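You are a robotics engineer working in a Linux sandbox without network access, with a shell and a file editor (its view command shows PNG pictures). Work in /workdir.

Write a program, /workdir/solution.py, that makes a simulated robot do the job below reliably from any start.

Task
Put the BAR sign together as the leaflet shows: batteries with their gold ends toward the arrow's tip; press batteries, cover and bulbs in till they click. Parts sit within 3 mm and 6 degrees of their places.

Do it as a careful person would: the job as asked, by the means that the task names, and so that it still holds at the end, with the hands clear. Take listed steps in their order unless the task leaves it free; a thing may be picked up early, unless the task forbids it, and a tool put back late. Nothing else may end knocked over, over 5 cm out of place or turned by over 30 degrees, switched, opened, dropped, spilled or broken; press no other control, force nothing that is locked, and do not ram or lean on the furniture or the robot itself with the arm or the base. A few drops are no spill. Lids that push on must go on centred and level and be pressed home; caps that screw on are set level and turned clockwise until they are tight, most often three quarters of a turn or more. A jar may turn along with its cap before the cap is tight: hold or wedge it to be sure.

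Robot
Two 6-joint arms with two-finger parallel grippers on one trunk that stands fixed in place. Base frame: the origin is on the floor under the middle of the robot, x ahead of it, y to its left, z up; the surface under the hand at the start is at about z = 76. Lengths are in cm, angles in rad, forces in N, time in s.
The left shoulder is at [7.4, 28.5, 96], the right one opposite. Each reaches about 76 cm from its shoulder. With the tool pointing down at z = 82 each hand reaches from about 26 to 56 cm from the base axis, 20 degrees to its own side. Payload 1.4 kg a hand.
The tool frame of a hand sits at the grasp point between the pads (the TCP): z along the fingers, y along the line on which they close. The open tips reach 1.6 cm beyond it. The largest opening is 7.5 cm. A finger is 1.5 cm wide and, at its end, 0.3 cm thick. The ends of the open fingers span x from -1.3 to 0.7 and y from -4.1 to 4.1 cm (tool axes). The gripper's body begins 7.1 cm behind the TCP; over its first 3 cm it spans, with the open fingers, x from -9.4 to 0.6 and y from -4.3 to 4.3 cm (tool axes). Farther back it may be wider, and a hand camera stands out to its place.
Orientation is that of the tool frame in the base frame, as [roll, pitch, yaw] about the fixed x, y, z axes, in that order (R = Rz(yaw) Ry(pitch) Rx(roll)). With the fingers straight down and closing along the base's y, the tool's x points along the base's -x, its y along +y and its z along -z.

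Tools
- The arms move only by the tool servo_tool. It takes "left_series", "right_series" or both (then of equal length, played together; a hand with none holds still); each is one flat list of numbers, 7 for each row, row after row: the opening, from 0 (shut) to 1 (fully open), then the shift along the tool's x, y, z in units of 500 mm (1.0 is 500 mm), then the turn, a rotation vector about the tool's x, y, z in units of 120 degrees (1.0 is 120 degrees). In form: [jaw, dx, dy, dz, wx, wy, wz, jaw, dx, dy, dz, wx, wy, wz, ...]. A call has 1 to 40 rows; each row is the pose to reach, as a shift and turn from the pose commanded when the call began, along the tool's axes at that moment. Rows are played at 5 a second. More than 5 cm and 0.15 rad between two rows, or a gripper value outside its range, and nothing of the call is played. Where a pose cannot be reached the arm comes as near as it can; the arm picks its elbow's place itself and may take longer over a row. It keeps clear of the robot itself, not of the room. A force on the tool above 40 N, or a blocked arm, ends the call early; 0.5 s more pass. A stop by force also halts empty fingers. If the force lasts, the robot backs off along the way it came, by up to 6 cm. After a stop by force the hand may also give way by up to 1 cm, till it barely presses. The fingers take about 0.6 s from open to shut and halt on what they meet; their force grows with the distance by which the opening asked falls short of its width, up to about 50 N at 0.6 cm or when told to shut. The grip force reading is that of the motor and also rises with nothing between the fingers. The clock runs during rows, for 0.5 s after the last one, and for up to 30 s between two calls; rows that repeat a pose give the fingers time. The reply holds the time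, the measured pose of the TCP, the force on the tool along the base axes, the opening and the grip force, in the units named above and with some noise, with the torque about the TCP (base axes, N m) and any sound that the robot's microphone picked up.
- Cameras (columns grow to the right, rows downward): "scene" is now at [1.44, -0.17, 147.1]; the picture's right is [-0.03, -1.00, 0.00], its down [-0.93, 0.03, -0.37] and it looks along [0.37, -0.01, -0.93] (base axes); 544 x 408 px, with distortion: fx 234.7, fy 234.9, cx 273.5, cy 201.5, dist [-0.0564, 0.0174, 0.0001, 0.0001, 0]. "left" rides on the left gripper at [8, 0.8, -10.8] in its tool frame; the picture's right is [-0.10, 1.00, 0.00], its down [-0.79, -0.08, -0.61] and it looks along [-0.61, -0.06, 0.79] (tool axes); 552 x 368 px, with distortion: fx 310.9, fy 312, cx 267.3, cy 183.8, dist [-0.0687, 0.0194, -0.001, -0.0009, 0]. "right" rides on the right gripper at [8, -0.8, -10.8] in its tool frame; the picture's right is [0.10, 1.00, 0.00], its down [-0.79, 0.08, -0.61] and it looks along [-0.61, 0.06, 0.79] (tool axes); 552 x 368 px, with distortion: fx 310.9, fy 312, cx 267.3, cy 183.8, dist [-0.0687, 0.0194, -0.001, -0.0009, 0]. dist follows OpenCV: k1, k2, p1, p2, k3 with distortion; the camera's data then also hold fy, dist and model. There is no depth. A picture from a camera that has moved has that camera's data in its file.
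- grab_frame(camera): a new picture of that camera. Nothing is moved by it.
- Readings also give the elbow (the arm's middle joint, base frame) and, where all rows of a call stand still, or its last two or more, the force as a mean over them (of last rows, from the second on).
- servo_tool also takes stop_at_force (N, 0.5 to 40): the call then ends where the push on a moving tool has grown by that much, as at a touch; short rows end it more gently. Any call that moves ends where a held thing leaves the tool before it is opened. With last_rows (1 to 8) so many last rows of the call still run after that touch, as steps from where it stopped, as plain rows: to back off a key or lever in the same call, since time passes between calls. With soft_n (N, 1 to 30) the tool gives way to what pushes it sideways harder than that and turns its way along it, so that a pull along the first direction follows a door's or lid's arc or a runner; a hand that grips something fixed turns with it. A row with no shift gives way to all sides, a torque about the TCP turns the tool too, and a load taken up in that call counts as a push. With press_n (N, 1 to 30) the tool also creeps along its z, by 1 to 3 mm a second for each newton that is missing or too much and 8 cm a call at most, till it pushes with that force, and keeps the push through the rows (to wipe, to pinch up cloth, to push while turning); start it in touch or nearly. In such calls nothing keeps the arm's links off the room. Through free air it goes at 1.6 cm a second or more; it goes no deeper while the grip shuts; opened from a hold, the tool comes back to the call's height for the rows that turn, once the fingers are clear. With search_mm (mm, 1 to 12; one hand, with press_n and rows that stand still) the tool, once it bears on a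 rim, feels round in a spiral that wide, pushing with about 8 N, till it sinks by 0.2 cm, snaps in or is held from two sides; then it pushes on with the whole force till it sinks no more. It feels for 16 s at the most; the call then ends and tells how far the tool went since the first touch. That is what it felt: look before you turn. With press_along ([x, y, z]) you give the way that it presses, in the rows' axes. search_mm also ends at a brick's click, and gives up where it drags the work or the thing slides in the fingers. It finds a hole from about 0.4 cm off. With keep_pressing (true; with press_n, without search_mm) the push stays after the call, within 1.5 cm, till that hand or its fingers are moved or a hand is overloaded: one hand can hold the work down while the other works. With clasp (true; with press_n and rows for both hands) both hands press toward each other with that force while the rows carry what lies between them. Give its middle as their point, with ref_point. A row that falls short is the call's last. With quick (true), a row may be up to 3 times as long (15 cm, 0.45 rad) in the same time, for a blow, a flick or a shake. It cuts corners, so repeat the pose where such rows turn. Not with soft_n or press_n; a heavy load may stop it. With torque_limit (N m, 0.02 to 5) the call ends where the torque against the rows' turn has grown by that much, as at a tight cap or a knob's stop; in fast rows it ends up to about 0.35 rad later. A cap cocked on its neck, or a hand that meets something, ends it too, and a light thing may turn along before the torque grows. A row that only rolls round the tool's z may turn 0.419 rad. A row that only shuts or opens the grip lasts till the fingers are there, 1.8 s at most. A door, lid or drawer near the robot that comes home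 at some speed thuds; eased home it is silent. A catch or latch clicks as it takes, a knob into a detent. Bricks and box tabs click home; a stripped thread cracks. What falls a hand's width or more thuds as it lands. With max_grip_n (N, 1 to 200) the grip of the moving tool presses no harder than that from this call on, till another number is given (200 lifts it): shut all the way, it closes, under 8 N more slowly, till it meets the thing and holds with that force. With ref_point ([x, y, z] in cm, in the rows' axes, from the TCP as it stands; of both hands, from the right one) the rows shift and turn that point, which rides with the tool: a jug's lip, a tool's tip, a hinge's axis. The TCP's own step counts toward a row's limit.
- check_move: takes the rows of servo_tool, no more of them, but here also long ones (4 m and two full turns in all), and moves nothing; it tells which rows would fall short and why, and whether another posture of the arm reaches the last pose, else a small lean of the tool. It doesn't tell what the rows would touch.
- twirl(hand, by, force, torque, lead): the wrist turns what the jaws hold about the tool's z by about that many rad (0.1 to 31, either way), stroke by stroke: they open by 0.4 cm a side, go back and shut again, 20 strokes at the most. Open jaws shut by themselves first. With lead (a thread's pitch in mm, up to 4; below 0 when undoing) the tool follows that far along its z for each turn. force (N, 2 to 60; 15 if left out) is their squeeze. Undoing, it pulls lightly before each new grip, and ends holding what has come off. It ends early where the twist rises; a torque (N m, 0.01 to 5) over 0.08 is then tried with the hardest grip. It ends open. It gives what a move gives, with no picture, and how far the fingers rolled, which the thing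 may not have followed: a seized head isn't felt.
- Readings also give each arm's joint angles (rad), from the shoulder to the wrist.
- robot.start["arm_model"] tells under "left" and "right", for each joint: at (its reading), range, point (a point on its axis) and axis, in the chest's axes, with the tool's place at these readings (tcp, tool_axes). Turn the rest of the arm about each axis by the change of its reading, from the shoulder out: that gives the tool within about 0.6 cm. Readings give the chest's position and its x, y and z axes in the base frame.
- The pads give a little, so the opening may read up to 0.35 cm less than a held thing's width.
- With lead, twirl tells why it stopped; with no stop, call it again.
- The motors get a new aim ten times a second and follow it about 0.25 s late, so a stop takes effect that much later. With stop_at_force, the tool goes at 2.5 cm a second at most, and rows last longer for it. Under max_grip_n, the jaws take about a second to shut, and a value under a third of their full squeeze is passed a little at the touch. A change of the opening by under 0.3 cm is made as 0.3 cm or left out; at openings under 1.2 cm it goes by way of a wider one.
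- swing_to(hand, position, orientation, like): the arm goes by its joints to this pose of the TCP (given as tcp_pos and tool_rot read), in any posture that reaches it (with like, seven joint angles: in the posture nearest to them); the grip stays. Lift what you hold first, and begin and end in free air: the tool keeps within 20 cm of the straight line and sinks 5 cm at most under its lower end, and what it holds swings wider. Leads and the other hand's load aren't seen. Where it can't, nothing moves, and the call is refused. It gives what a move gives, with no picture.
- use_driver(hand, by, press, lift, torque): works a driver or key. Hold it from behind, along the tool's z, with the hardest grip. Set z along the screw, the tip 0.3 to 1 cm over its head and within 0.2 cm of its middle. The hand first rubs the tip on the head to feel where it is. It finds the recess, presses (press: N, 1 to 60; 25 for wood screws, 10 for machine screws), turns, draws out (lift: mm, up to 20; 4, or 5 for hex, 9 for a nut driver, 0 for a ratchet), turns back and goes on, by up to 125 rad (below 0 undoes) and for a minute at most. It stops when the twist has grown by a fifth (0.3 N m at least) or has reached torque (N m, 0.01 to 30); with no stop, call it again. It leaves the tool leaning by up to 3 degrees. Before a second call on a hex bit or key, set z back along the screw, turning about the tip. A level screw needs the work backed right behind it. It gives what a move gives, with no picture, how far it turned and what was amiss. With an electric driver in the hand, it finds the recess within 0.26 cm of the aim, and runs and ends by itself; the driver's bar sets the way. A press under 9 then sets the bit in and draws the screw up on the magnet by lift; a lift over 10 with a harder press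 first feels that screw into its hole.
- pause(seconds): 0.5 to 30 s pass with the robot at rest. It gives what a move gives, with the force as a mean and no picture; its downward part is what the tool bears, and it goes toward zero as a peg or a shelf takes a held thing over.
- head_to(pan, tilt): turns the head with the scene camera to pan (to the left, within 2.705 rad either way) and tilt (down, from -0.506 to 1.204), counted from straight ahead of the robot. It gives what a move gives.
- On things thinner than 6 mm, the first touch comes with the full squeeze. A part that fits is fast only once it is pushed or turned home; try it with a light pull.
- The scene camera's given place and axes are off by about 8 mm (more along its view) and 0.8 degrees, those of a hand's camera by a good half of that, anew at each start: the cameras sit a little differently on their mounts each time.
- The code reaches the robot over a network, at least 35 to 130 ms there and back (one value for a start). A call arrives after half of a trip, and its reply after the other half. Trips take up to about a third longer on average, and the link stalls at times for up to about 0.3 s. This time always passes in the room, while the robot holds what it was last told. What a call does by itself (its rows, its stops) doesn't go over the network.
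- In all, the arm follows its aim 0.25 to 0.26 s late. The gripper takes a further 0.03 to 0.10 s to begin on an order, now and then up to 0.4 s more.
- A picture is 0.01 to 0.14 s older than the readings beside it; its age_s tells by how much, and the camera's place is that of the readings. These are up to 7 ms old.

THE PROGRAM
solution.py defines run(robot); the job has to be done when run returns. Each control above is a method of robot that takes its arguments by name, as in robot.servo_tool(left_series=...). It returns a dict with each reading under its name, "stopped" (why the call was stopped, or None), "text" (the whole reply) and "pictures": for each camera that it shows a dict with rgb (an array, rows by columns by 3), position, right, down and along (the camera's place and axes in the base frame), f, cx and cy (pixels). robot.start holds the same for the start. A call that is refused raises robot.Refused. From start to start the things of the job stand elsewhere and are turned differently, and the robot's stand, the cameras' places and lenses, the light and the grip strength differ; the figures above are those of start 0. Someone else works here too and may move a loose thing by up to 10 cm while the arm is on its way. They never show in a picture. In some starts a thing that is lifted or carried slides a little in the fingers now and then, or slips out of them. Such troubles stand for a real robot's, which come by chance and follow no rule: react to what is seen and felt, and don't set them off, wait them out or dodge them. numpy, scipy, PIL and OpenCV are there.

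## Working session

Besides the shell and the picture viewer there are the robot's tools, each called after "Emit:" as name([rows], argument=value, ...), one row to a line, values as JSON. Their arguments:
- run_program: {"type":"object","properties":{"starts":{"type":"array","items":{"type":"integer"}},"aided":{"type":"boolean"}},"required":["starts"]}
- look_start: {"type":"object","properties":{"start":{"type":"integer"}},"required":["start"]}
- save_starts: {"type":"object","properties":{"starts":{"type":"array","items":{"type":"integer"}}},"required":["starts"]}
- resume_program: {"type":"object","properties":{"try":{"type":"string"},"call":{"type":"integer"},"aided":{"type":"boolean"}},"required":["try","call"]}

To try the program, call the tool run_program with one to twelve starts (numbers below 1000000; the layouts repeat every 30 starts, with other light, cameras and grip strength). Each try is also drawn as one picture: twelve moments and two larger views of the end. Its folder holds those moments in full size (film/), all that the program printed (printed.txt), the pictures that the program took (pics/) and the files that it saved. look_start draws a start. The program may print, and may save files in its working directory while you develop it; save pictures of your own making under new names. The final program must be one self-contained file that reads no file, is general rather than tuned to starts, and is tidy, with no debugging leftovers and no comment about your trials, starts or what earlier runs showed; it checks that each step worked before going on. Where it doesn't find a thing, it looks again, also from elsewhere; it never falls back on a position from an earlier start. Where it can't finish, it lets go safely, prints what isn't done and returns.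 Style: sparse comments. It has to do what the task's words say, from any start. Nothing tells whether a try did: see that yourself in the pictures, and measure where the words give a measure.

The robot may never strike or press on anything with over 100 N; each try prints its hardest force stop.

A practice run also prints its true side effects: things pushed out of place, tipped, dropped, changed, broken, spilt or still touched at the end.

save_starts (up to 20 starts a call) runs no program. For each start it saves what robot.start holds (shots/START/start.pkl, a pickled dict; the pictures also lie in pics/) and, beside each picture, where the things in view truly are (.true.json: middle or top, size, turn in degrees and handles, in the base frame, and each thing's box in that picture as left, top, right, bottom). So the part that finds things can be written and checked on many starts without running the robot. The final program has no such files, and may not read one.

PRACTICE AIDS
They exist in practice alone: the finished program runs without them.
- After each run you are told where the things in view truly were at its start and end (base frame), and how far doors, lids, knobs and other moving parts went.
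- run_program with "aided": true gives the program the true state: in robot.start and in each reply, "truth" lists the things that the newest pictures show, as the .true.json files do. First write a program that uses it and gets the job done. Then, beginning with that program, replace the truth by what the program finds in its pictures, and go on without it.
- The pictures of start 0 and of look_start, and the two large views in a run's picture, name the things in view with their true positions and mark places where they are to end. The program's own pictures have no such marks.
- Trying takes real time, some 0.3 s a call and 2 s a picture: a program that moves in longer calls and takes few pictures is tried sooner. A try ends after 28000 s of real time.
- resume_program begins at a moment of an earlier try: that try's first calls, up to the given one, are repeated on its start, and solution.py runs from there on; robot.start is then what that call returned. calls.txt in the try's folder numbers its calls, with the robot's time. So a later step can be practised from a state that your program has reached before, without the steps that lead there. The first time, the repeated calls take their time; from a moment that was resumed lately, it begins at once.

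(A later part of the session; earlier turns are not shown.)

```bash
cd /workdir && cat src/e_arm.py src/g_plan.py
```

```text
# ---------------------------------------------------------------- arms

JOINTS = [0, 1, 3, 4, 5, 6]
# Learnt for each arm: six joint offsets, the sag of three joints, the base's shift, the first joint's play.
ERROR_SPREAD = np.array([0.04] * 6 + [0.012] * 3 + [1.5] * 3 + [0.002])
PLAY = np.array([0.0022, 0.0005, 0.0005, 0.0005, 0.001, 0.0005])
TRAIL = np.array([0.0024, 0.006, 0.004, 0.004, 0.0034, 0.0032])
STIFFNESS = np.array([6000, 7500, 6500, 1100, 1000, 1000])


class Arm:
    def __init__(self, robot, side):
        self.robot, self.side = robot, side
        start, model = robot.start, robot.start['arm_model'][side]
        chest = pose(start['chest position'], rot(rotvec(np.array(start['chest axes']).T)))
        self.zero, self.limits = np.array(model['at'])[JOINTS], np.array(model['range'])[JOINTS]
        self.points = apply(chest, np.array(model['point'])[JOINTS])
        self.axes = unit(np.array(model['axis'])[JOINTS] @ chest[:3, :3].T)
        self.tool_at_zero = chest @ pose(model['tcp'], rot(rotvec(np.array(model['tool_axes']).T)))
        self.base = self.points[0]
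        upper, fore = unit(np.diff(self.points[1:4], axis=0))
        self.limits[2, 0] = self.zero[2] - np.arccos(upper @ fore)
        self.outward = np.sign(self.base[1])
        self.forget()
        self.way = np.zeros(6)
        self.heard, self.load = '', np.zeros((0, 3))
        self.note(start)
        self.command, self.aim, self.astray = self.read, self.q, False
        self.opening, self.measured = self.width, False
        self.mount = inv(self.read) @ Picture(start['pictures'][side]).place

    def forget(self):
        self.errors, self.sightings = np.zeros(len(ERROR_SPREAD)), []

    def note(self, reply):
        turn = Rotation.from_euler('xyz', reply[self.side + '_tool_rot']).as_matrix()
        self.read = pose(reply[self.side + '_tcp_pos'], turn)
        self.q = self.inverse(self.read[None], np.array(reply[self.side + '_joint angles'])[JOINTS], False)[0][0]
        self.width = reply[self.side + '_width']
        self.force = np.array(reply[self.side + '_contact_force'])

    def chain(self, q):
        """Tool poses, joint points and joint axes for rows of joint angles."""
        T, points, axes = np.tile(np.eye(4), (len(q), 1, 1)), [], []
        for point, axis, angle in zip(self.points, self.axes, (q - self.zero).T):
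            points.append(T[:, :3, :3] @ point + T[:, :3, 3])
            axes.append(T[:, :3, :3] @ axis)
            link = np.tile(np.eye(4), (len(q), 1, 1))
            link[:, :3, :3] = Rotation.from_rotvec(np.outer(angle, axis)).as_matrix()
            link[:, :3, 3] = point - link[:, :3, :3] @ point
            T = T @ link
        return T @ self.tool_at_zero, np.stack(points, 1), np.stack(axes, 1)

    def true_chain(self, q, errors):
        T, points, axes = self.chain(q)
        true = q + errors[:6]
        levers = np.cross(axes[:, 1:4], T[:, None, :3, 3] - points[:, 1:4])[..., 2]
        true[:, 1:4] += errors[6:9] * levers / 40
        T, points, axes = self.chain(true)
        return pose(errors[9:12]) @ T, points + errors[9:12], axes

    def inverse(self, goals, q=None, true=True):
        """Joint angles for tool poses, and how far each set stays inside the joints' ranges."""
        if q is None:
            q = np.tile([0, 0.7, 1.3, 0.8, np.pi / 2, 0], (len(goals), 1))
            for joint, now, wanted in ((0, lambda T: T[:, :3, 3] - self.base, goals[:, :3, 3] - self.base),
                                       (5, lambda T: T[:, :3, 1], goals[:, :3, 1])):
                T, _, axes = self.chain(q)
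                turn = np.arctan2(wanted[:, 1], wanted[:, 0]) - np.arctan2(now(T)[:, 1], now(T)[:, 0])
                q[:, joint] += turn * np.sign(axes[:, joint, 2])
        q = np.broadcast_to(q, (len(goals), 6)).copy()
        busy, miss = np.arange(len(goals)), np.ones(len(goals))
        for _ in range(25):
            T, points, axes = self.true_chain(q[busy], self.errors) if true else self.chain(q[busy])
            turn = rotvec(goals[busy, :3, :3] @ T[:, :3, :3].transpose(0, 2, 1))
            e = np.c_[(goals[busy, :3, 3] - T[:, :3, 3]) / 30, turn]
            Jt = np.concatenate([np.cross(axes, T[:, None, :3, 3] - points) / 30, axes], 2)
            step = np.linalg.solve(Jt @ Jt.transpose(0, 2, 1) + 1e-5 * np.eye(6), Jt @ e[..., None])[..., 0]
            q[busy] += step / np.maximum(1, np.abs(step).max(1) / 0.4)[:, None]
            miss[busy] = np.abs(e).max(1)
            busy = busy[miss[busy] > 5e-5]
            if not len(busy):
                break
        q[:, [0, 5]] = (q[:, [0, 5]] + np.pi) % (2 * np.pi) - np.pi
        margin = np.minimum(q - self.limits[:, 0], self.limits[:, 1] - q)
        margin[:, 2] *= np.abs(margin[:, 2])  # a nearly straight elbow leaves little reach to spare
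        return q, np.where(miss < 1e-3, margin.min(1), -1)

    def first_reached(self, goals, margin=0.25):
        reached = self.inverse(np.array(goals))[1] > margin
        return goals[reached.argmax()] if reached.any() else None

    def predicted(self, q, way, errors):
        play = PLAY + np.eye(6)[0] * errors[12]
        return self.true_chain(np.atleast_2d(q - play * way), errors)[0]

    @property
    def tool(self):
        """Where the tool truly is, as far as is known."""
        return self.predicted(self.q, self.way, self.errors)[0]

    def learn(self, tool, info):
        """Refits the arm's errors with one more sighting of the tool's true pose."""
        floor = np.diag(np.square([0.0015] * 3 + [0.05] * 3))
        weight = np.linalg.cholesky(np.linalg.inv(np.linalg.inv(info + 1e-3 * np.eye(6)) + floor)).T
        self.sightings.append((self.q, self.way, tool, weight))
        q, way, seen, weights = (np.array(column) for column in zip(*self.sightings))

        def miss(errors):
            D = inv(seen) @ self.predicted(q, way, errors)
            return (weights @ np.c_[rotvec(D[:, :3, :3]), D[:, :3, 3]][..., None])[..., 0]

        prior = np.diag(1 / ERROR_SPREAD ** 2)
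        for _ in range(3):
            r = miss(self.errors)
            J = np.array([(miss(self.errors + e) - r).ravel() for e in np.eye(len(prior)) * 1e-5]).T / 1e-5
            weighted = J.T * np.repeat(1 / (1 + (r ** 2).sum(1) / 40), 6)
            self.errors = self.errors - np.linalg.solve(weighted @ J + prior, weighted @ r.ravel() + prior @ self.errors)

    def play(self, poses, opening=None):
        """Sends commanded poses to the robot and tells whether all of them were played."""
        self.opening = float(np.clip(self.opening if opening is None else opening, 0, FULL))
        for i in range(0, len(poses), 40):
            moves = [between(self.command, T) for T in poses[i:i + 40]]
            rows = [np.r_[self.opening / FULL, d[3:] / 50, d[:3] / (120 * DEG)] for d in moves]
            try:
                reply = self.robot.servo_tool(**{self.side + '_series': np.ravel(rows).tolist()})
            except self.robot.Refused as refusal:
                self.astray = True
                raise Trouble(f'a move was refused ({refusal})')
            self.note(reply)
            self.heard += reply.get('heard') or ''
            self.command = poses[i:i + 40][-1]
            if reply['stopped'] or 'out of reach' in reply['text']:
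                self.command, self.aim, self.astray = self.read, self.q, True
                return False
        return True

    def rows(self, aims, pace=1.0):
        rows = []
        for a, b in zip(aims, aims[1:]):
            T = self.chain(np.linspace(a, b, 9))[0]
            d = np.array([between(A, B) for A, B in zip(T, T[1:])])
            n = int(max(norm(d[:, 3:]).max() / 3.2, norm(d[:, :3]).max() / 0.11) * 8 / pace) + 1
            rows += list(self.chain(np.linspace(a, b, n + 1)[1:])[0])
        return rows

    def push(self, force, origin=None):
        """The joints are springs: aims them so far beyond origin, or where they stand, that the tool pushes with this force."""
        self.regain()
        T, points, axes = self.true_chain(self.q[None], self.errors)
        aim = (self.q if origin is None else origin) + np.cross(axes[0], T[0, :3, 3] - points[0]) @ force / STIFFNESS
        rows = self.rows([self.aim, aim], 0.4)
        if self.play(rows + rows[-1:] * 2):
            self.aim = aim

    def follow(self, path, opening=None):
        """Moves through joint angles, leading each joint by as much as friction makes it trail."""
        play = PLAY + np.eye(6)[0] * self.errors[12]
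        last, way, aims = self.q - play * self.way, self.way, [self.aim]
        for q in path:
            way = np.where(np.abs(q - last) > 4e-4, np.sign(q - last), way)
            aims.append(q + (play + TRAIL) * way)
            last = q
        rows = self.rows(aims)
        self.way = way
        if not self.play(rows + rows[-1:], opening):
            raise Trouble(f'the {self.side} arm was stopped')
        self.aim = aims[-1]

    def straight(self, *goals, step=2.5, opening=None):
        """Moves the tool along straight lines, and waits where the way turns back so as not to cut the corner."""
        self.regain()
        tools, before = [], np.zeros(3)
        for start, goal in zip((self.tool,) + goals, goals):
            d, shift = between(start, goal), goal[:3, 3] - start[:3, 3]
            n = int(max(norm(d[3:]) / step, norm(d[:3]) / 0.09)) + 1
            tools += [start] * 3 * int(shift @ before < 0) + [start @ motion(d * (i + 1) / n) for i in range(n)]
            before = shift
        path, margin = self.inverse(np.array(tools), self.q)
        if margin.min() < 0:
            raise Trouble('a pose is out of reach')
        self.follow(path, opening)

    def rise(self, height):
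        """Goes straight up, or at full stretch as nearly so as it can."""
        inward = unit((self.base - self.tool[:3, 3]) * (1, 1, 0))
        goals = [shifted(self.tool, height * Z + back * inward) for back in (0, 0.15, 0.3, 0.6, 1, 2)]
        self.straight(goals[(self.inverse(np.array(goals))[1] > 0.01).argmax()])

    def gaps(self, tools, boxes, width):
        """How clear of the boxes the hand and the points of its load stay at each pose."""
        balls = np.vstack([hand_points(width), np.c_[self.load, np.zeros(len(self.load))]])
        P = balls[:, :3] @ tools[:, :3, :3].transpose(0, 2, 1) + tools[:, None, :3, 3]
        return (clearance(P, boxes) - balls[:, 3]).min(1)

    def travel(self, goal, boxes, opening=FULL):
        """Goes to a pose in free air, arching over whatever is in the way."""
        self.regain()
        end, margin = self.inverse(goal[None])
        if margin[0] < 0:
            raise Trouble('a pose is out of reach')
        tools = self.true_chain(np.linspace(self.q, end[0], 9), self.errors)[0]
        length = norm(np.diff(tools[:, :3, 3], axis=0)).sum() + 15 * norm(between(tools[0], goal)[:3])
        share = np.linspace(0, 1, int(length / 3) + 3)
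        plain = self.q + np.outer(share, end[0] - self.q)
        tools = self.true_chain(plain, self.errors)[0]
        inward = unit((self.base - tools[:, :3, 3]) * (1, 1, 0))
        ramp = np.minimum(share, 1 - share) * length
        opening = self.opening if len(self.load) else opening
        best = None
        for up, back in ((0, 0), (2, 0), (3, 3), (5, 1), (6, 6), (9, 3), (10, 10), (14, 8), (16, 16)):
            arch = tools.copy()
            arch[:, :3, 3] += (up * Z + back * inward) * np.tanh(1.2 * ramp / (up + 1))[:, None]
            path, margin = self.inverse(arch, plain)
            gaps = self.gaps(arch, boxes, max(self.width, opening))
            needed = np.minimum(1.8, np.minimum(gaps[0] + 0.2 * share * length, gaps[-1] + 0.2 * (1 - share) * length))
            short = (needed - gaps).max()
            if margin[1:].min() >= 0 and (best is None or short < best[0]):
                best = short, path
                if short < 0.05:
                    break
        if best is None or best[0] > 1.2:
            raise Trouble('no clear way')
        self.follow(best[1][1:], opening)

    def grip(self, opening):
        self.regain()
        self.play([self.command] * 4, opening)

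    def regain(self):
        """After a stop the commanded pose is unknown; an absolute move in free air settles it again."""
        if self.astray:
            angles = Rotation.from_matrix(self.read[:3, :3]).as_euler('xyz')
            goal, q = self.read, self.q
            try:
                self.note(self.robot.swing_to(hand=self.side, position=goal[:3, 3].tolist(), orientation=angles.tolist(),
                                              like=np.insert(q, 2, 0).tolist()))
            except self.robot.Refused:
                return
            self.command, self.aim, self.astray = goal, q, False

    def picture(self, mask=True):
        reply = self.robot.grab_frame(camera=self.side)
        self.heard += reply.get('heard') or ''
        pic = Picture(reply['pictures'][self.side])
        pic.place = self.tool @ self.mount
        for piece in hand_outlines(self.width) if mask else []:
            pic.cover(apply(inv(self.mount), piece))
        return pic

    def measure_mount(self):
        """Finds how the camera sits on the hand from the outlines of its open fingers."""
        pic = self.picture(mask=False)
        fit = Fit(pic, self.tool, lambda eye: finger_edges(self.width), [0.004] * 3 + [0.4] * 3,
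                  [24, 18, 12, 8, 5, 3, 2], pivot=pic.place)
        if fit.share > 0.7:
            self.mount, self.measured = inv(fit.pose) @ pic.place, True
            self.forget()


# ---------------------------------------------------------------- choosing grips

NEVER, HOVER = 1e3, 3.5 * Z


class Planner(Room):
    """Chooses arms, holds and stopping places. Costs are sums of small risks; NEVER marks what cannot be done."""
    shunned = ()

    def costs(self, arm, tools, openings, boxes, spare):
        """The cost of standing at each tool pose, from the arm's stretch and the hand's nearness to the boxes."""
        shape, tools = tools.shape[:-2], tools.reshape(-1, 4, 4)
        openings, cost = np.broadcast_to(openings, shape).ravel(), np.full(len(tools), NEVER)
        wrists = tools[:, :3, 3] - 20 * tools[:, :3, 2]
        live = np.flatnonzero((norm((wrists - arm.base)[:, :2]) < 57) & (tools[:, 2, 2] < -0.3))
        if len(live):
            margin = arm.inverse(shifted(tools[live], HOVER))[1]
            live, margin = live[margin > spare], margin[margin > spare]
            cost[live] = 20 * np.maximum(0.55 - margin, 0) ** 2 + 6 * np.exp(-margin / 0.06)
        for opening in np.unique(openings[live]):
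            mine, balls = live[openings[live] == opening], hand_points(opening)
            P = balls[:, :3] @ tools[mine, :3, :3].transpose(0, 2, 1) + tools[mine, None, :3, 3]
            radius = np.broadcast_to(balls[:, 3] + 0.5 * (balls[:, 3] > 0), P.shape[:2])
            owner = np.broadcast_to(np.arange(len(mine))[:, None], P.shape[:2])
            P, radius, owner = P.reshape(-1, 3), radius.ravel(), owner.ravel()
            order = np.argsort(P[:, 2] - radius)
            P, radius, owner = P[order], radius[order], owner[order]
            bottom = P[:, 2] - radius
            for B, half in boxes:
                low = np.searchsorted(bottom, B[2, 3] + np.abs(B[2, :3]) @ half + 1)
                gaps, near = np.full(len(mine), 9.0), clearance(P[:low], [(B, half)], 4.2) - radius[:low]
                np.minimum.at(gaps, owner[:low][near < 1], near[near < 1])
                cost[mine] += np.where(gaps > 0.04, 5 * np.exp(-np.maximum(gaps, 0) / 0.2), NEVER)
        for failed in self.shunned:
            cost += 5 * np.exp(-np.square((tools - failed)[:, :3] * (4, 4, 4, 0.7)).sum((1, 2)))
        return cost.reshape(shape)

    def least(self, arm, places, turns, extra, holds, room, boxes, spare=0.015):
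        """For each place and hold, the least cost over the turns of the part, and the tool pose that gives it."""
        tools = places[:, None, None] @ np.array(turns)[None, None] @ np.array([hold[0] for hold in holds])[None, :, None]
        openings = np.minimum(np.round(np.array([[hold[1] + room] for hold in holds]) * 4) / 4, FULL)
        cost = self.costs(arm, tools, openings, boxes, spare) + extra
        best = cost.argmin(2)
        i, j = np.indices(best.shape)
        return cost[i, j, best], tools[i, j, best]

    def grasps(self, arm, part, holds, boxes):
        """Cost and tool pose of picking the part up, for each hold. If it seems to lie too low, so does all around it."""
        lowest = min(apply(part.pose, part.hull), key=lambda point: point[2])
        sunk = self.ground(*self.loose)(lowest) - lowest[2]
        boxes = carried(pose(-sunk * Z), boxes) if 0 < sunk < 0.7 else boxes
        cost, tools = self.least(arm, part.pose[None], part.twins, part.awkwardness(part.twins), holds, part.room, boxes)
        return cost[0], tools[0]

    def way_in(self, part, arm, tool):
        """The way down to a grip: upright in the fingers' plane or, where that grazes something, slanting from behind."""
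        upright = Z - tool[2, 1] * tool[:3, 1]
        slanting = 0.4 * upright + 0.6 * tool[:3, 2] / tool[2, 2]
        gaps = [arm.gaps(np.array([shifted(tool, height * way) for height in (1, 2, 3)]), self.boxes(part), arm.width).min()
                for way in (upright, slanting)]
        return slanting if gaps[0] < min(0.9, gaps[1] - 0.3) else upright

    def seatings(self, arm, part, seat, holds):
        """Cost and tool pose of putting the part in its seat, for each hold. A hold not yet taken needs more margin."""
        room, spare = (0.1, 0.06) if len(arm.load) else (0.6, 0.14)
        cost, tools = self.least(arm, (self.sign.pose @ seat)[None], part.twins, part.awkwardness(part.twins), holds, room,
                                 self.boxes(part), spare)
        return cost[0] + (np.arccos(-tools[0, :, 2, 2]) / (28 * DEG)) ** 4, tools[0]

    def stops(self, part, aside=False):
        """Free, level places where the part can be set down, in all its turns: between the arms, or aside."""
        columns = np.arange(18, 43, 4) if aside else np.arange(-16, 13, 4)
        places = apply(self.board.pose, grid(columns, (-31, -26, -21, -10, -5), [0]))
        ground, ring = self.ground(part), grid(*[np.linspace(-1, 1, 9) * (norm(part.half[:2]) + 1.2)] * 2, [0])
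        under = ground(places[:, None] + ring)
        places[:, 2] = under.max(1)
        places = places[(np.ptp(under, axis=1) < 0.05) & (under.max(1) < TABLE + BOARD_HEIGHT + 0.1) & (places[:, 0] > 32)]
        return np.array([shifted(stance, p) for p in places for stance in part.stances]).reshape(-1, 4, 4)

    def onward(self, part, seat, stops):
        """What it costs to pick the part up at each stop and seat it."""
        total, holds, boxes = np.full(len(stops), NEVER), part.holds, self.boxes(part)
        turns = [twin for twin in part.twins if twin[2, 2] > 0.9999]
        for arm in self.arms:
            cost = self.seatings(arm, part, seat, holds)[0] + [hold[2] for hold in holds]
            best = [i for i in np.argsort(cost)[:4] if cost[i] < NEVER]
            if best:
                picking = self.least(arm, stops, turns, 0, [holds[i] for i in best], part.room, boxes)[0]
                total = np.minimum(total, (picking + cost[best]).min(1))
            if part.fallen:
                slope = max(hold[0][2, 2] for hold in holds)
                righting = [hold for hold in holds if hold[0][2, 2] > slope - 0.01]
                total = np.minimum(total, 20 + self.least(arm, stops, turns, 0, righting, part.room, boxes)[0].min(1))
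        return np.minimum(total, 25 + 0.2 * norm(stops[:, :2, 3] - (38, 0)) + 20 * (1 - stops[:, 2, 2]))

    def set_downs(self, arm, part, stops, hold):
        """Cost and tool pose of setting the part down at each stop. It may be let go leaning, but little on its edge."""
        places = stops[:, None] @ np.array([pose(R=rot(hold[0][:3, 1] * lean)) for lean in part.leans])
        lowest = (places[:, :, 2, :3] @ part.hull.T).min(2)
        places[:, :, 2, 3] += lowest[:, :1] - lowest
        turns = [twin for twin in part.twins if twin[2, 2] > 0.9999]
        cost, tools = self.least(arm, places.reshape(-1, 4, 4), turns, 0, [hold], part.room, self.boxes(part))
        toppling = np.outer(np.abs(stops[:, 2, 2]) < 0.5, np.abs(part.leans) > 0.25)
        cost = cost.reshape(toppling.shape) + 30 * np.square(part.leans) + NEVER * toppling
        return cost.min(1), tools.reshape(places.shape)[np.arange(len(stops)), cost.argmin(1)]

    def pickups(self, part, *ignored):
        """Ways to pick the part up, as (cost, arm, hold, tool pose), cheapest first."""
        holds, boxes, ways = part.holds + part.skewed, self.boxes(part, *ignored), []
        for arm in self.arms:
            grasps = zip(holds, *self.grasps(arm, part, holds, boxes))
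            ways += [(cost + hold[2], arm, hold, tool) for hold, cost, tool in grasps if cost < NEVER]
        return sorted(ways, key=lambda way: way[0])

    def plan(self, part, seat):
        """The best way to pick the part up, followed by whether it is then seated or only handed on."""
        pickups, stops, ways, sides = self.pickups(part), self.stops(part), [], {}
        for arm in self.arms:
            mine = [way for way in pickups if way[1] is arm][:600]
            if mine and part.ready:
                seating = self.seatings(arm, part, seat, [way[2] for way in mine])[0]
                ways += [(way[0] + cost, *way[1:], True) for way, cost in zip(mine, seating)]
        if pickups and len(stops) and min((way[0] for way in ways), default=NEVER) > part.relay:
            onward = self.onward(part, seat, stops)
            for way in pickups:
                closing, pointing = way[2][0][:3, 1:3].T
                sides.setdefault((way[1], *np.round(closing / 1.5), *np.round(3 * pointing * part.fallen)), []).append(way)
            ways += [(cost + part.relay + (self.set_downs(arm, part, stops, hold)[0] + onward).min(), arm, hold, tool, False)
                     for side in sides.values() for cost, arm, hold, tool in side[:2]]
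        best = min(ways, key=lambda way: way[0], default=None)
        return best if best and best[0] < NEVER else None

    def blockers(self, part):
        """The fewest loose parts that keep the hand from a good grip on this one."""
        others = [other for other in self.loose if other is not part and other.pose is not None]
        choices = []
        for cost, arm, hold, tool in self.pickups(part, *others)[:150]:
            opening = min(hold[1] + part.room, FULL)
            near = [other for other in others if arm.gaps(tool[None], carried(other.pose, other.solid), opening)[0] < 0.8]
            choices.append((cost + 3 * len(near), near))
        return min(choices, key=lambda choice: choice[0], default=(0, []))[1]

    @staticmethod
    def stretch(arm, T):
        """How hard a slab is to reach at this pose: its distance, and more if it does not face the arm."""
        out = T[:3, 3] - arm.base
        return norm(out[:2]) + 3 * abs((heading(T[:3, 0]) - heading(out) + np.pi / 4) % (np.pi / 2) - np.pi / 4)

    def nudge(self, arm, part):
        """A sideways push that turns and draws a slab toward the arm: the shut hand's pose before it, and its shift."""
        centre, out, options = part.pose[:3, 3], unit((part.pose[:3, 3] - arm.base) * (1, 1, 0)), []
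        hands = grid(heading(out) + np.arange(-2, 3) * 0.26, (0.35, 0.55, 0.75, 0.9, 1.05), (-np.pi / 2, 0, np.pi / 2), (1, 1.5))
        for side, end, veer in itertools.product(range(4), (-1, -0.5, 0, 0.5, 1), (-0.45, 0, 0.45)):
            face = part.pose @ level((0, 0, 0), side * np.pi / 2)
            spot = apply(face, (-part.half[side % 2], end * (part.half[1 - side % 2] - 1.0), 0))
            inward = unit(face[:3, 0] * (1, 1, 0))
            push, lever = 1.8 * rot(Z * veer) @ inward, np.cross(Z, spot - centre) / 2.7
            slide = np.linalg.solve(np.eye(3) + np.outer(lever, lever), push)
            after = pose(centre + slide, rot(Z * (lever @ slide) / 2.7) @ part.pose[:3, :3])
            gain = self.stretch(arm, part.pose) - self.stretch(arm, after) - max(slide @ out, 0)
            for way, tilt, roll, gap in hands if gain > 0.15 else []:
                turn = hand_turn(way, tilt, roll)
                start = pose(spot - gap * inward - turn @ (0.2, 0, 1.3), turn)
                options.append((start, push + (gap - 0.45) * inward, tilt ** 2 + gap - 8 * gain))
        if not options:
            return None, None
        starts, shifts, cost = (np.array(column) for column in zip(*options))
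        ends = np.array([shifted(T, shift) for T, shift in zip(starts, shifts)])
        cost += self.costs(arm, starts, 0, self.boxes(), 0.05) + self.costs(arm, ends, 0, self.boxes(part), 0.05)
        return (starts[cost.argmin()], shifts[cost.argmin()]) if cost.min() < NEVER / 2 else (None, None)
```

```bash
cd /workdir && cat src/f_room.py; cat dev.py; cat x.py xr.py; cat v.py
```

```text
# ---------------------------------------------------------------- what is where

# Views for learning an arm's errors: the thing, a place in its frame, and the hand's azimuth, least tilt and roll.
VIEWS = {
    'left': [('sign', (0, -6, 14), -10, 20, 0), ('sign', (-9, -4, 9), 0, 25, 0), ('sign', (9, -5, 10), -20, 25, 0),
             ('sign', (-13, -4, 8), 0, 20, 80), ('sign', (-4, -13, 10), 0, 10, -30), ('sign', (14, -13, 10), 10, 15, 0)],
    'right': [('sign', (15, -7, 14), 35, 22, 0), ('sign', (10, -11, 11), 50, 20, 0), ('sign', (17, -5, 8), 35, 28, 0),
              ('sign', (18, -14, 10), 40, 10, 30), ('board', (20, -10, 17), 0, 10, 0), ('board', (27, -4, 15), -5, 12, 0)],
}
TABLE_TOP, TRUNK = block((15, -120, TABLE - 10), (130, 120, TABLE)), block((-15, -11, 60), (16.5, 11, 125))
TILTS = [rot(rot(Z * way * np.pi / 4) @ X * angle * DEG) for way in range(8) for angle in (8, 16, 24, 32)]


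class Room:
    """Both arms, and what is known of the things on the table."""

    def __init__(self, robot):
        self.robot = robot
        self.arms = [Arm(robot, 'left'), Arm(robot, 'right')]
        self.parts = [Battery(), Battery(), Cover(), Tile('B', 'cream'), Tile('A', 'yellow'), Tile('R', 'teal')]
        self.parts += [Bulb(colour) for colour, places in SOCKETS.items() for _ in places]
        self.board, self.sign, self.eye = Board(), Sign(self.parts), None

    @property
    def loose(self):
        return [part for part in self.parts if not part.fitted]

    def solids(self, *skipped):
        things = [thing for thing in [self.board, self.sign] + self.parts if thing.pose is not None and thing not in skipped]
        solids = [box for thing in things for box in carried(thing.pose, thing.solid)]
        if self.sign in things and not self.sign.sure:
            solids += carried(self.board.pose, [self.board.sign_room])
        return solids

    def boxes(self, *skipped):
        """All that a hand has to keep clear of."""
        backdrop = [] if self.board.pose is None else carried(self.board.pose, self.board.backdrop)
        return [TABLE_TOP, TRUNK] + backdrop + self.solids(*skipped)

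    def screens(self, *skipped):
        """All that can hide an edge from a camera."""
        things = [thing for thing in [self.board, self.sign] + self.loose if thing.pose is not None and thing not in skipped]
        return [box for thing in things for box in carried(thing.pose, thing.screen)]

    def ground(self, *skipped):
        """A function that gives the height of the topmost surface under points."""
        def cell(P):
            return np.clip(np.round((P[..., :2] + (0, 100)) * 5), 0, 999).astype(np.int32)

        heights = np.full((1000, 1000), TABLE, np.float32)
        for C in sorted((apply(B, corners(half)) for B, half in self.solids(*skipped)), key=lambda C: C[:, 2].max()):
            cv2.fillConvexPoly(heights, cv2.convexHull(cell(C)), C[:, 2].max())
        return lambda P: heights[tuple(np.moveaxis(cell(P), -1, 0)[::-1])]

    def park(self, arm):
        home = pose((20, 48 * arm.outward, TABLE + 23), DOWN)
        if norm(arm.tool[:3, 3] - home[:3, 3]) > 4:
            arm.travel(home, self.boxes())

    def use(self, arm):
        for other in self.arms:
            if other is not arm:
                self.park(other)

    def scene(self):
        """A picture from the head, with the arms out of the way."""
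        self.use(None)
        pic = Picture(self.robot.grab_frame(camera='scene')['pictures']['scene'])
        if self.eye is not None:
            pic.place = self.eye
        return pic

    def find_board(self):
        """The board, level and at its known height, fixes the head camera's place."""
        top = TABLE + BOARD_HEIGHT
        places = grid(np.arange(40, 80, 1.5), np.arange(-35, 35, 1.5), np.arange(-110, -69, 4) * DEG)
        poses = np.array([level((x, y, top), yaw) for x, y, yaw in places])
        for pan, tilt in ((0, 0.95), (0, 1.1), (0.3, 0.9), (-0.3, 0.9)):
            self.robot.head_to(pan=pan, tilt=tilt)
            pic = self.scene()
            fit = best_fit((Fit(pic, guess, self.board.edges, [0.014] * 3 + [1.2] * 3, [5, 4, 3, 2], pivot=pic.place)
                            for _, guess in search(pic, self.board, poses, (0, 0, 0.03, 1, 1, 0), 2)), 0.45, 60)
            if fit:
                self.board.pose = flat(fit.pose, top)
                self.eye = pic.place = self.board.pose @ inv(fit.pose) @ pic.place
                return pic
        raise Trouble('the board is not in sight')

    def find_sign(self, pic):
        sign = self.sign
        places = grid(np.arange(-36, 20, 1.5), np.arange(-15, 13, 1.5), np.arange(-40, 41, 5) * DEG)
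        poses = np.array([self.board.pose @ level((x, y, 0), yaw) for x, y, yaw in places])
        fit = best_fit((Fit(pic, guess, sign.edges, (0.002, 0.002, 0.05, 1, 1, 0.05), [3, 2, 2, 1.5], own=sign.screen)
                        for _, guess in search(pic, sign, poses, (0, 0, 0.05, 1, 1, 0), 2)), 0.45, 90)
        if not fit:
            raise Trouble('the sign is not in sight')
        self.move_sign(fit.pose)

    def move_sign(self, seen):
        self.sign.pose, self.sign.sure = flat(seen, TABLE + BOARD_HEIGHT), True
        for part in self.parts:
            if part.fitted:
                part.pose = self.sign.pose @ part.seat

    def fit_target(self, target, arm, pic, rough=False):
        """Fits the sign or the board in a hand's picture. With rough, the arm may be far from where it is thought to be."""
        starts = [None]
        if rough:
            turns = np.arange(-14, 15, 1.75) * DEG
            steps = grid(turns, turns, (-0.07, 0, 0.07), [0], [0], (-2, 0, 2))
            poses = pic.place @ np.array([motion(d) for d in steps]) @ inv(pic.place) @ target.pose
            starts = [T for _, T in search(pic, target, poses, [0.03] * 3 + [0.6] * 3, 5, 1.2)]
        spread = [0.05] * 3 + [2] * 3 if rough else [0.02] * 3 + [0.7] * 3
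        fits = (Fit(pic, target.pose, target.edges, spread, reaches, self.screens(target), arm.tool, start, target.screen)
                for start in starts for reaches in ([7, 5, 3, 2], [13, 9, 5, 3, 2], [24, 18, 14, 10, 7, 4, 2, 2]))
        return best_fit(fits, 0.72 if rough else 0.66, 50 if rough else 28, 0.85)

    def calibrate(self, arm):
        """Learns an arm's errors from several views of the sign and the board."""
        self.use(arm)
        for name, place, azimuth, tilt, roll in VIEWS[arm.side]:
            target = getattr(self, name)
            turns = [hand_turn(azimuth * DEG, (tilt + more) * DEG, roll * DEG) for more in range(0, 31, 5)]
            goal = arm.first_reached([pose(apply(target.pose, place), turn) for turn in turns])
            if goal is not None:
                arm.travel(goal, self.boxes())
                if not arm.measured:
                    arm.measure_mount()
                pic = arm.picture()
                fit = (arm.sightings and self.fit_target(target, arm, pic)) or self.fit_target(target, arm, pic, rough=True)
                if fit:
                    arm.learn(target.pose @ inv(fit.pose) @ arm.tool, fit.info)
        return len(arm.sightings) >= 3

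    def settled(self, part, places):
        """The poses in which a part can lie at these places: level, and tipped over a step where there is one."""
        ground, hull = self.ground(*self.loose), part.hull
        poses = np.array([pose(p) for p in places]).reshape(-1, 1, 4, 4) @ np.array(part.rests)
        poses = poses.reshape(-1, 4, 4)
        poses = poses[part.tips | (poses[:, 2, 2] < 0.9) | (poses[:, 2, 3] < TABLE + BOARD_HEIGHT + part.half[2] + 0.1)]
        found = [poses, self.board.pose @ part.homes]
        for some in np.array_split(poses, len(poses) // 500 + 1) if part.tips else []:
            tipped = some[np.ptp(ground(some[:, None, :3, 3] + hull @ some[:, :3, :3].transpose(0, 2, 1)), axis=1) > 0.5]
            turns = np.array(TILTS) @ tipped[:, None, :3, :3]
            P = hull @ turns.swapaxes(2, 3)
            heights = (ground(P + tipped[:, None, None, :3, 3]) - P[..., 2]).max(2)
            rows, lowest = np.arange(len(tipped)), heights.argmin(1)
            tipped[:, :3, :3], tipped[:, 2, 3] = turns[rows, lowest], heights[rows, lowest]
            found.append(tipped)
        return np.concatenate(found)

    def vacant(self, part, pic, poses):
        """Whether each pose is clear of the other parts, and not in line with a like part that is already fitted."""
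        P, eye = poses[..., :3, 3], pic.place[:3, 3]
        clear = clearance(P, self.solids(part, self.board, self.sign)) > 0.3
        for other in self.parts:
            if other.fitted and other.name == part.name:
                clear &= norm(np.cross(other.pose[:3, 3] - eye, unit(P - eye))) > 1.7
        return clear

    def hunt(self, part, pic, near=None, within=3.0):
        """Poses at which the picture seems to show such a part, with their likeness, best first."""
        if near is None:
            P = apply(self.board.pose, grid(np.arange(-54, 54, 0.8), np.arange(-34, 23, 0.8), [0]))
            if part.colour == 'black':
                P = P[norm(apply(inv(self.sign.pose), P) - HOLDER * X) > 3]
            for mirage in itertools.chain(*part.mirages):
                P = P[norm(P[:, :2] - mirage[:2, 3]) > 2.5]
        else:
            P = near[:3, 3] + grid(*[np.arange(-within, within + 0.1, 0.5)] * 2, [0])
        P[:, 2] = self.ground(*self.loose)(P)
        column = P[:, None] + np.linspace(0.6, 2 * part.half[2], 5)[:, None] * Z
        shown = sample(pic.colour(part.colour) * pic.free, pic.pixels(column)).max(1) > 0.3
        poses = self.settled(part, P[shown & (apply(inv(pic.place), P)[:, 2] > 4)])
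        if near is not None:
            poses = np.concatenate([poses[norm(poses[:, :2, 3] - near[:2, 3]) < 1.5 * within], [near]])
        spread = np.multiply(part.spread, (0.6, 0.6, 0.8, 0.9, 0.9, 0.4) if part.tips else (0, 0, 5, 1, 1, near is not None))
        found = search(pic, part, poses[self.vacant(part, pic, poses)], spread, 8)
        return [item for item in found if self.vacant(part, pic, item[1])]

    def fit_part(self, part, pic, near, within=3.0):
        """Fits a loose part that lies about at the given pose. A part that was seen well keeps its turn if the picture allows."""
        screens, ground, reaches = self.screens(part), self.ground(*self.loose), [7, 5, 3, 2, 2]
        centred = climb(pic, part, near, (0, 0, 0, 0.4, 0.4, 0.3))[1]
        steady = []
        if part.sure and isinstance(part, Slab):
            spread = np.multiply(part.spread, (0.15, 0.15, 0.15, 1, 1, 1))
            for guess, first in itertools.product((centred, near), ([], [14, 10])):
                steady.append(Fit(pic, guess, part.edges, spread, first + reaches, screens))
                steady[-1].score += 35
                if steady[-1].count >= 30 and steady[-1].share > 0.88:
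                    return steady[-1]
        guesses = [near, centred] + [guess for _, guess in self.hunt(part, pic, near, within)]
        resting = []
        for fit in steady + [Fit(pic, guess, part.edges, part.spread, reaches, screens) for guess in guesses]:
            hull, match = apply(fit.pose, part.hull), likeness(pic, part, fit.pose[None])[0]
            toppled = 30 * abs(slant(fit.pose) - slant(near)) if part.sure else 8 * slant(fit.pose)
            fit.score += 150 * match - toppled * (not part.tips)
            afloat = (hull[:, 2] - ground(hull)).min() > 0.8 + 0.6 * part.sure
            if match > 0.5 and not afloat and fit.pose[2, 3] > ground(fit.pose[:3, 3]) - 1.5:
                resting += [fit] * int(self.vacant(part, pic, fit.pose))
        fit = best_fit(resting, 0.62, 14)
        if fit and part.lost:
            fit.pose = part.sided(pic, fit.pose, near)
        return fit



import pickle, sys, os, glob, time
np.set_printoptions(precision=2, suppress=True, linewidth=200)
class Spy:
    def __init__(s, robot, first=0):
        s.r, s.start, s.Refused, s.log, s.n, s.truth, s.loud, s.t = robot, robot.start, robot.Refused, [], first, robot.start.get('truth') or [], False, 0
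    def __getattr__(s, name):
        f = getattr(s.r, name)
        def call(**kw):
            s.n += 1
            o = f(**kw)
            s.last = o; s.t = o.get('t', s.t)
            s.log.append((s.n, name, kw, {k: v for k, v in o.items() if k not in ('pictures', 'truth')}))
            if o.get('truth'): s.truth = o['truth']
            if name == 'grab_frame' and kw['camera'] == 'scene': PICS.append((s.n, 'scene', np.eye(4), 0, JOB[0].eye if JOB and JOB[0].eye is not None else np.eye(4), o))
            if name != 'grab_frame' and (s.loud or o.get('stopped') or o.get('heard')):
                side = 'left' if 'left_series' in kw or kw.get('hand') == 'left' else 'right'
                print('   ', s.n, name[:5], side[0], len(kw.get(side + '_series', [])) // 7, {k: v for k, v in kw.items() if 'series' not in k and k not in ('like', 'position', 'orientation', 'press_along')} or '', np.array(o[side + '_tcp_pos']), 'F', np.array(o[side + '_contact_force']), 'w', o[side + '_width'], (o.get('stopped') or '').replace('; the commanded pose is now the measured one', ' [reset]'), o.get('heard') or '')
            return o
        return call
    def dump(s): pickle.dump(s.log, open('log.pkl', 'wb'))
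    def find(s, part):
        name = {'battery': 'battery', 'cover': 'battery cover'}.get(part.name) or (part.colour + (' letter tile' if 'tile' in part.name else ' globe bulb'))
        T = [t for t in s.truth if t['name'] == name and 'centre' in t]
        if part.pose is not None: T.sort(key=lambda t: norm(np.array(t['centre']) - part.pose[:3, 3]))
        return T[0] if T else None
PICS, JOB = [], []
def brief(t): return '' if t is None else f"T{t['centre']} y{t['yaw']:.0f} t{t['tilt']}"
def rel(A, T):
    d = between(A, T); return f'{d[3:]} {np.round(d[:3] / DEG, 1)}'
def show(T): return 'None' if T is None else f'{T[:3, 3]} y{heading(T[:3, 0]) / DEG:.0f} t{slant(T) / DEG:.0f}'
def tl(T): return f'{np.arccos(-T[2, 2]) / DEG:.0f}'
def save(name, obj): pickle.dump(obj, open(name + '.pkl', 'wb'))
def fs(f): return 'nofit' if not f else f'{f.count}/{f.share:.2f}'
_picture = Arm.picture
def _spy_picture(a, *args, **kw):
    pic = _picture(a, *args, **kw)
    if isinstance(a.robot, Spy):
        PICS.append((a.robot.n, a.side, a.tool, a.width, pic.place, a.robot.last))
        if JOB: STATES[a.robot.n] = pickle.dumps(state(JOB[0]))
    return pic
Arm.picture = _spy_picture
STATES = {}
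def state(job):
    things = job.parts + [job.board, job.sign]
    def plain(v): return ('@arm', job.arms.index(v)) if isinstance(v, Arm) else ('@thing', things.index(v)) if isinstance(v, (Part, Board, Sign)) else v
    return dict(arms=[{k: v for k, v in a.__dict__.items() if k not in ('robot', 'reply')} for a in job.arms],
                things=[{k: plain(v) for k, v in t.__dict__.items() if k not in ('marks', 'holds', 'skewed', 'twisted', 'flanks', 'solid', 'fittings', 'floors', 'frames', 'parts')} for t in things],
                job={k: plain(v) for k, v in job.__dict__.items() if k not in ('robot', 'arms', 'parts', 'board', 'sign')})
def revive(robot, st, cls=None):
    import types
    job = (cls or Dev)(types.SimpleNamespace(start=pickle.load(open('/workdir/shots/0/start.pkl', 'rb')))); job.robot = robot
    things = job.parts + [job.board, job.sign]
    def rich(v): return (job.arms if v[0] == '@arm' else things)[v[1]] if isinstance(v, tuple) and len(v) == 2 and isinstance(v[0], str) and v[0][:1] == '@' else v
    for a, d in zip(job.arms, st['arms']): a.__dict__.update(d); a.robot = robot
    for t, d in zip(things, st['things']): t.__dict__.update({k: rich(v) for k, v in d.items()})
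    job.__dict__.update({k: rich(v) for k, v in st['job'].items()})
    if 'anchor' in job.__dict__: job.anchors = [job.anchor]
    return job
def resume(r, run, call):
    job = revive(r, pickle.loads(pickle.load(open(f'/workdir/runs/{run}/states.pkl', 'rb'))[call])); r.n = call; JOB[:] = [job]
    return job
class Dev(Job):
    def say(s, *a): print(getattr(s.robot, 'n', ''), *a)
    def tr(s, part): return brief(s.robot.find(part)) if isinstance(s.robot, Spy) else ''
    def survey(s, pic):
        new = [p for p in s.parts if p.pose is None]; first = len(new) == 14
        super().survey(pic)
        s.say('board', show(s.board.pose), 'sign', show(s.sign.pose))
        for p in s.loose:
            if p in new and (not first or not len(p.homes) or p.pose is None): print('   ', p.name, show(p.pose), s.tr(p))
    def calibrate(s, arm):
        ok = super().calibrate(arm); s.say('calibrated', arm.side, len(arm.sightings)); return ok
    def fit_part(s, part, pic, near, within=3.0):
        f = super().fit_part(part, pic, near, within); s.say(' spot', part.name, fs(f), show(f.pose) if f else '', s.tr(part)); return f
    def plan(s, part, seat, *a, **k):
        w = super().plan(part, seat, *a, **k)
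        s.say(' plan', part.name, w and f'{w[0]:.1f} {w[1].side} tilt {tl(w[3])} span {w[2][1]:.1f} direct {w[4]}'); return w
    def advance(s, name, seat):
        STATES[s.robot.n] = pickle.dumps(state(s))
        s.say('ADVANCE', name, seat[:2, 3], 't', round(s.robot.t), 'real', round(time.time() - T0)); return super().advance(name, seat)
    def fit_held(s, pic, *o):
        g = s.grip; f = super().fit_held(pic, *o); s.heldnote = f'held {fs(f)} d{rel(pose(g[:3, 3]), pose(s.grip[:3, 3], s.grip[:3, :3] @ g[:3, :3].T))} w{s.arm.width}'
        if sys._getframe(1).f_code.co_name != 'observe': s.say(' ', s.heldnote, 'at', s.grip[:3, 3])
        return f
    def fit_target(s, *a, **k):
        f = super().fit_target(*a, **k); s.targetnote = fs(f); return f
    def observe(s, seat, **k):
        off = super().observe(seat, **k)
        s.say('  obs', off, np.round(rotvec((s.part.pose @ inv(s.place))[:3, :3]) / DEG, 1), 'sign', s.targetnote, s.heldnote, s.tr(s.part)); return off
    def press(s):
        ok = super().press(); s.say('  pressed', ok); return ok
    def set_down(s, seat=None):
        s.say(' set down', 'aside' * (seat is None)); return super().set_down(seat)
    def turn(s, part):
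        s.say(' TURN', part.name); return super().turn(part)
    def free(s, part, *a):
        s.say(' FREE', part.name); return super().free(part, *a)
    def seated(s, part, *a):
        ok = super().seated(part, *a); s.say('  seated', ok, s.tr(part)); return ok
    def review(s):
        s.say(' REVIEW'); was = [p for p in s.parts if p.fitted]; super().review()
        pic = Picture(PICS[-1][5]['pictures']['scene']); pic.place = s.eye; STATES[s.robot.n] = pickle.dumps(state(s))
        s.say('AUDIT', np.array([climb(pic, p, p.pose, (0, 0, .015, .15, .15, .03))[0] if p.fitted else -1 for p in was]))
    def descend(s, arm, tool, *a):
        try: return super().descend(arm, tool, *a)
        finally: s.say('  landed', (arm.tool - tool)[:3, 3])
_run = run
def run(robot):
    global T0
    T0 = time.time()
    spy = Spy(robot)
    out, sys.stdout = sys.stdout, open('out.txt', 'w', buffering=1)
    try: main(spy)
    except Exception:
        import traceback; traceback.print_exc(file=sys.stdout); print('EXC', traceback.format_exc()[-200:], file=out)
    finally: spy.dump(); save('pics', PICS); save('states', STATES); sys.stdout = out
def fresh(r):
    job = Dev(r); JOB[:] = [job]; return job
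def main(r):
    global Job
    def Job(robot):
        job = Dev(robot); JOB[:] = [job]; return job
    _run(r)
def main(r):
    run, call = ('035_start64', 99) if r.start['t'] > 160 else ('032_start34', 84)
    job = resume(r, run, call)
    job.install(*SEATS[2])
# usage: python3 v.py run call[:what[:half]] ...   (draws the state's model edges over the picture, as known at the NEXT picture)
import sys
exec(open('/workdir/lib.py').read()); exec(open('/workdir/dev.py').read())
from tools import sheet
def load(run):
    run=glob.glob(f'/workdir/runs/{run}*')[0] if '_' not in run else '/workdir/runs/'+run
    P={}
    for k,side,tool,width,place,o in pickle.load(open(run+'/pics.pkl','rb')): P[k]=(side,tool,width,place,o)
    return P,(pickle.load(open(run+'/states.pkl','rb')) if os.path.exists(run+'/states.pkl') else {})
def pic_of(P,k):
    side,tool,width,place,o=P[k]
    p=Picture(o['pictures'][side]); p.place=place; p.n=k; p.tool=tool; p.width=width; p.raw=np.asarray(o['pictures'][side]['rgb']); p.truth=o.get('truth'); p.side=side
    if side!='scene':
        for piece in hand_outlines(width): p.cover(apply(inv(place)@tool,piece))
    return p
def job_of(S,k,cls=None):
    import types
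    return revive(types.SimpleNamespace(),pickle.loads(S[k]),cls or Job)
def zoom(p,c,half=70,size=500,dots=(),gamma=1.0,label=''):
    c=p.pixels(np.array(c,float)) if len(c)==3 else np.array(c,float)
    k=size/(2*half)*(1 if p.side=='scene' else -1)
    M=np.array([[k,0,size/2-k*c[0]],[0,k,size/2-k*c[1]]])
    im=cv2.warpAffine((255*(p.raw[...,::-1]/255.)**gamma).astype(np.uint8),M,(size,size),flags=cv2.INTER_CUBIC)
    for D,col in dots:
        D=np.array(D,float)
        if not len(D): continue
        for u in (p.pixels(D) if D.shape[1]==3 else D)@M[:,:2].T+M[:,2]:
            if np.abs(u).max()<5000: cv2.circle(im,tuple(int(a) for a in np.round(u*4)),5,col,-1,cv2.LINE_AA,2)
    cv2.putText(im,f'{p.n} {label}',(4,16),0,.6,(0,255,255),1)
    return im
def edgedots(p,thing,T): return apply(T,np.vstack([e[1] for e in thing.edges((inv(T)@p.place)[:3,3])]))
def whole(p,gamma=1.0):
    im=(255*(p.raw[...,::-1]/255.)**gamma).astype(np.uint8)
    im=np.ascontiguousarray(im if p.side=='scene' else im[::-1,::-1]); cv2.putText(im,f'{p.n}',(4,16),0,.6,(0,255,255),1); return im
if __name__=='__main__':
    P,S=load(sys.argv[1]); ims=[whole(pic_of(P,int(k)),.8) for k in sys.argv[2:]]
    ims=[cv2.resize(i,(552,368)) for i in ims]
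    while len(ims)%3 and len(ims)>3: ims.append(ims[0]*0)
    cv2.imwrite('v/a.png',np.vstack([np.hstack(ims[i:i+3]) for i in range(0,len(ims),3)]))
```

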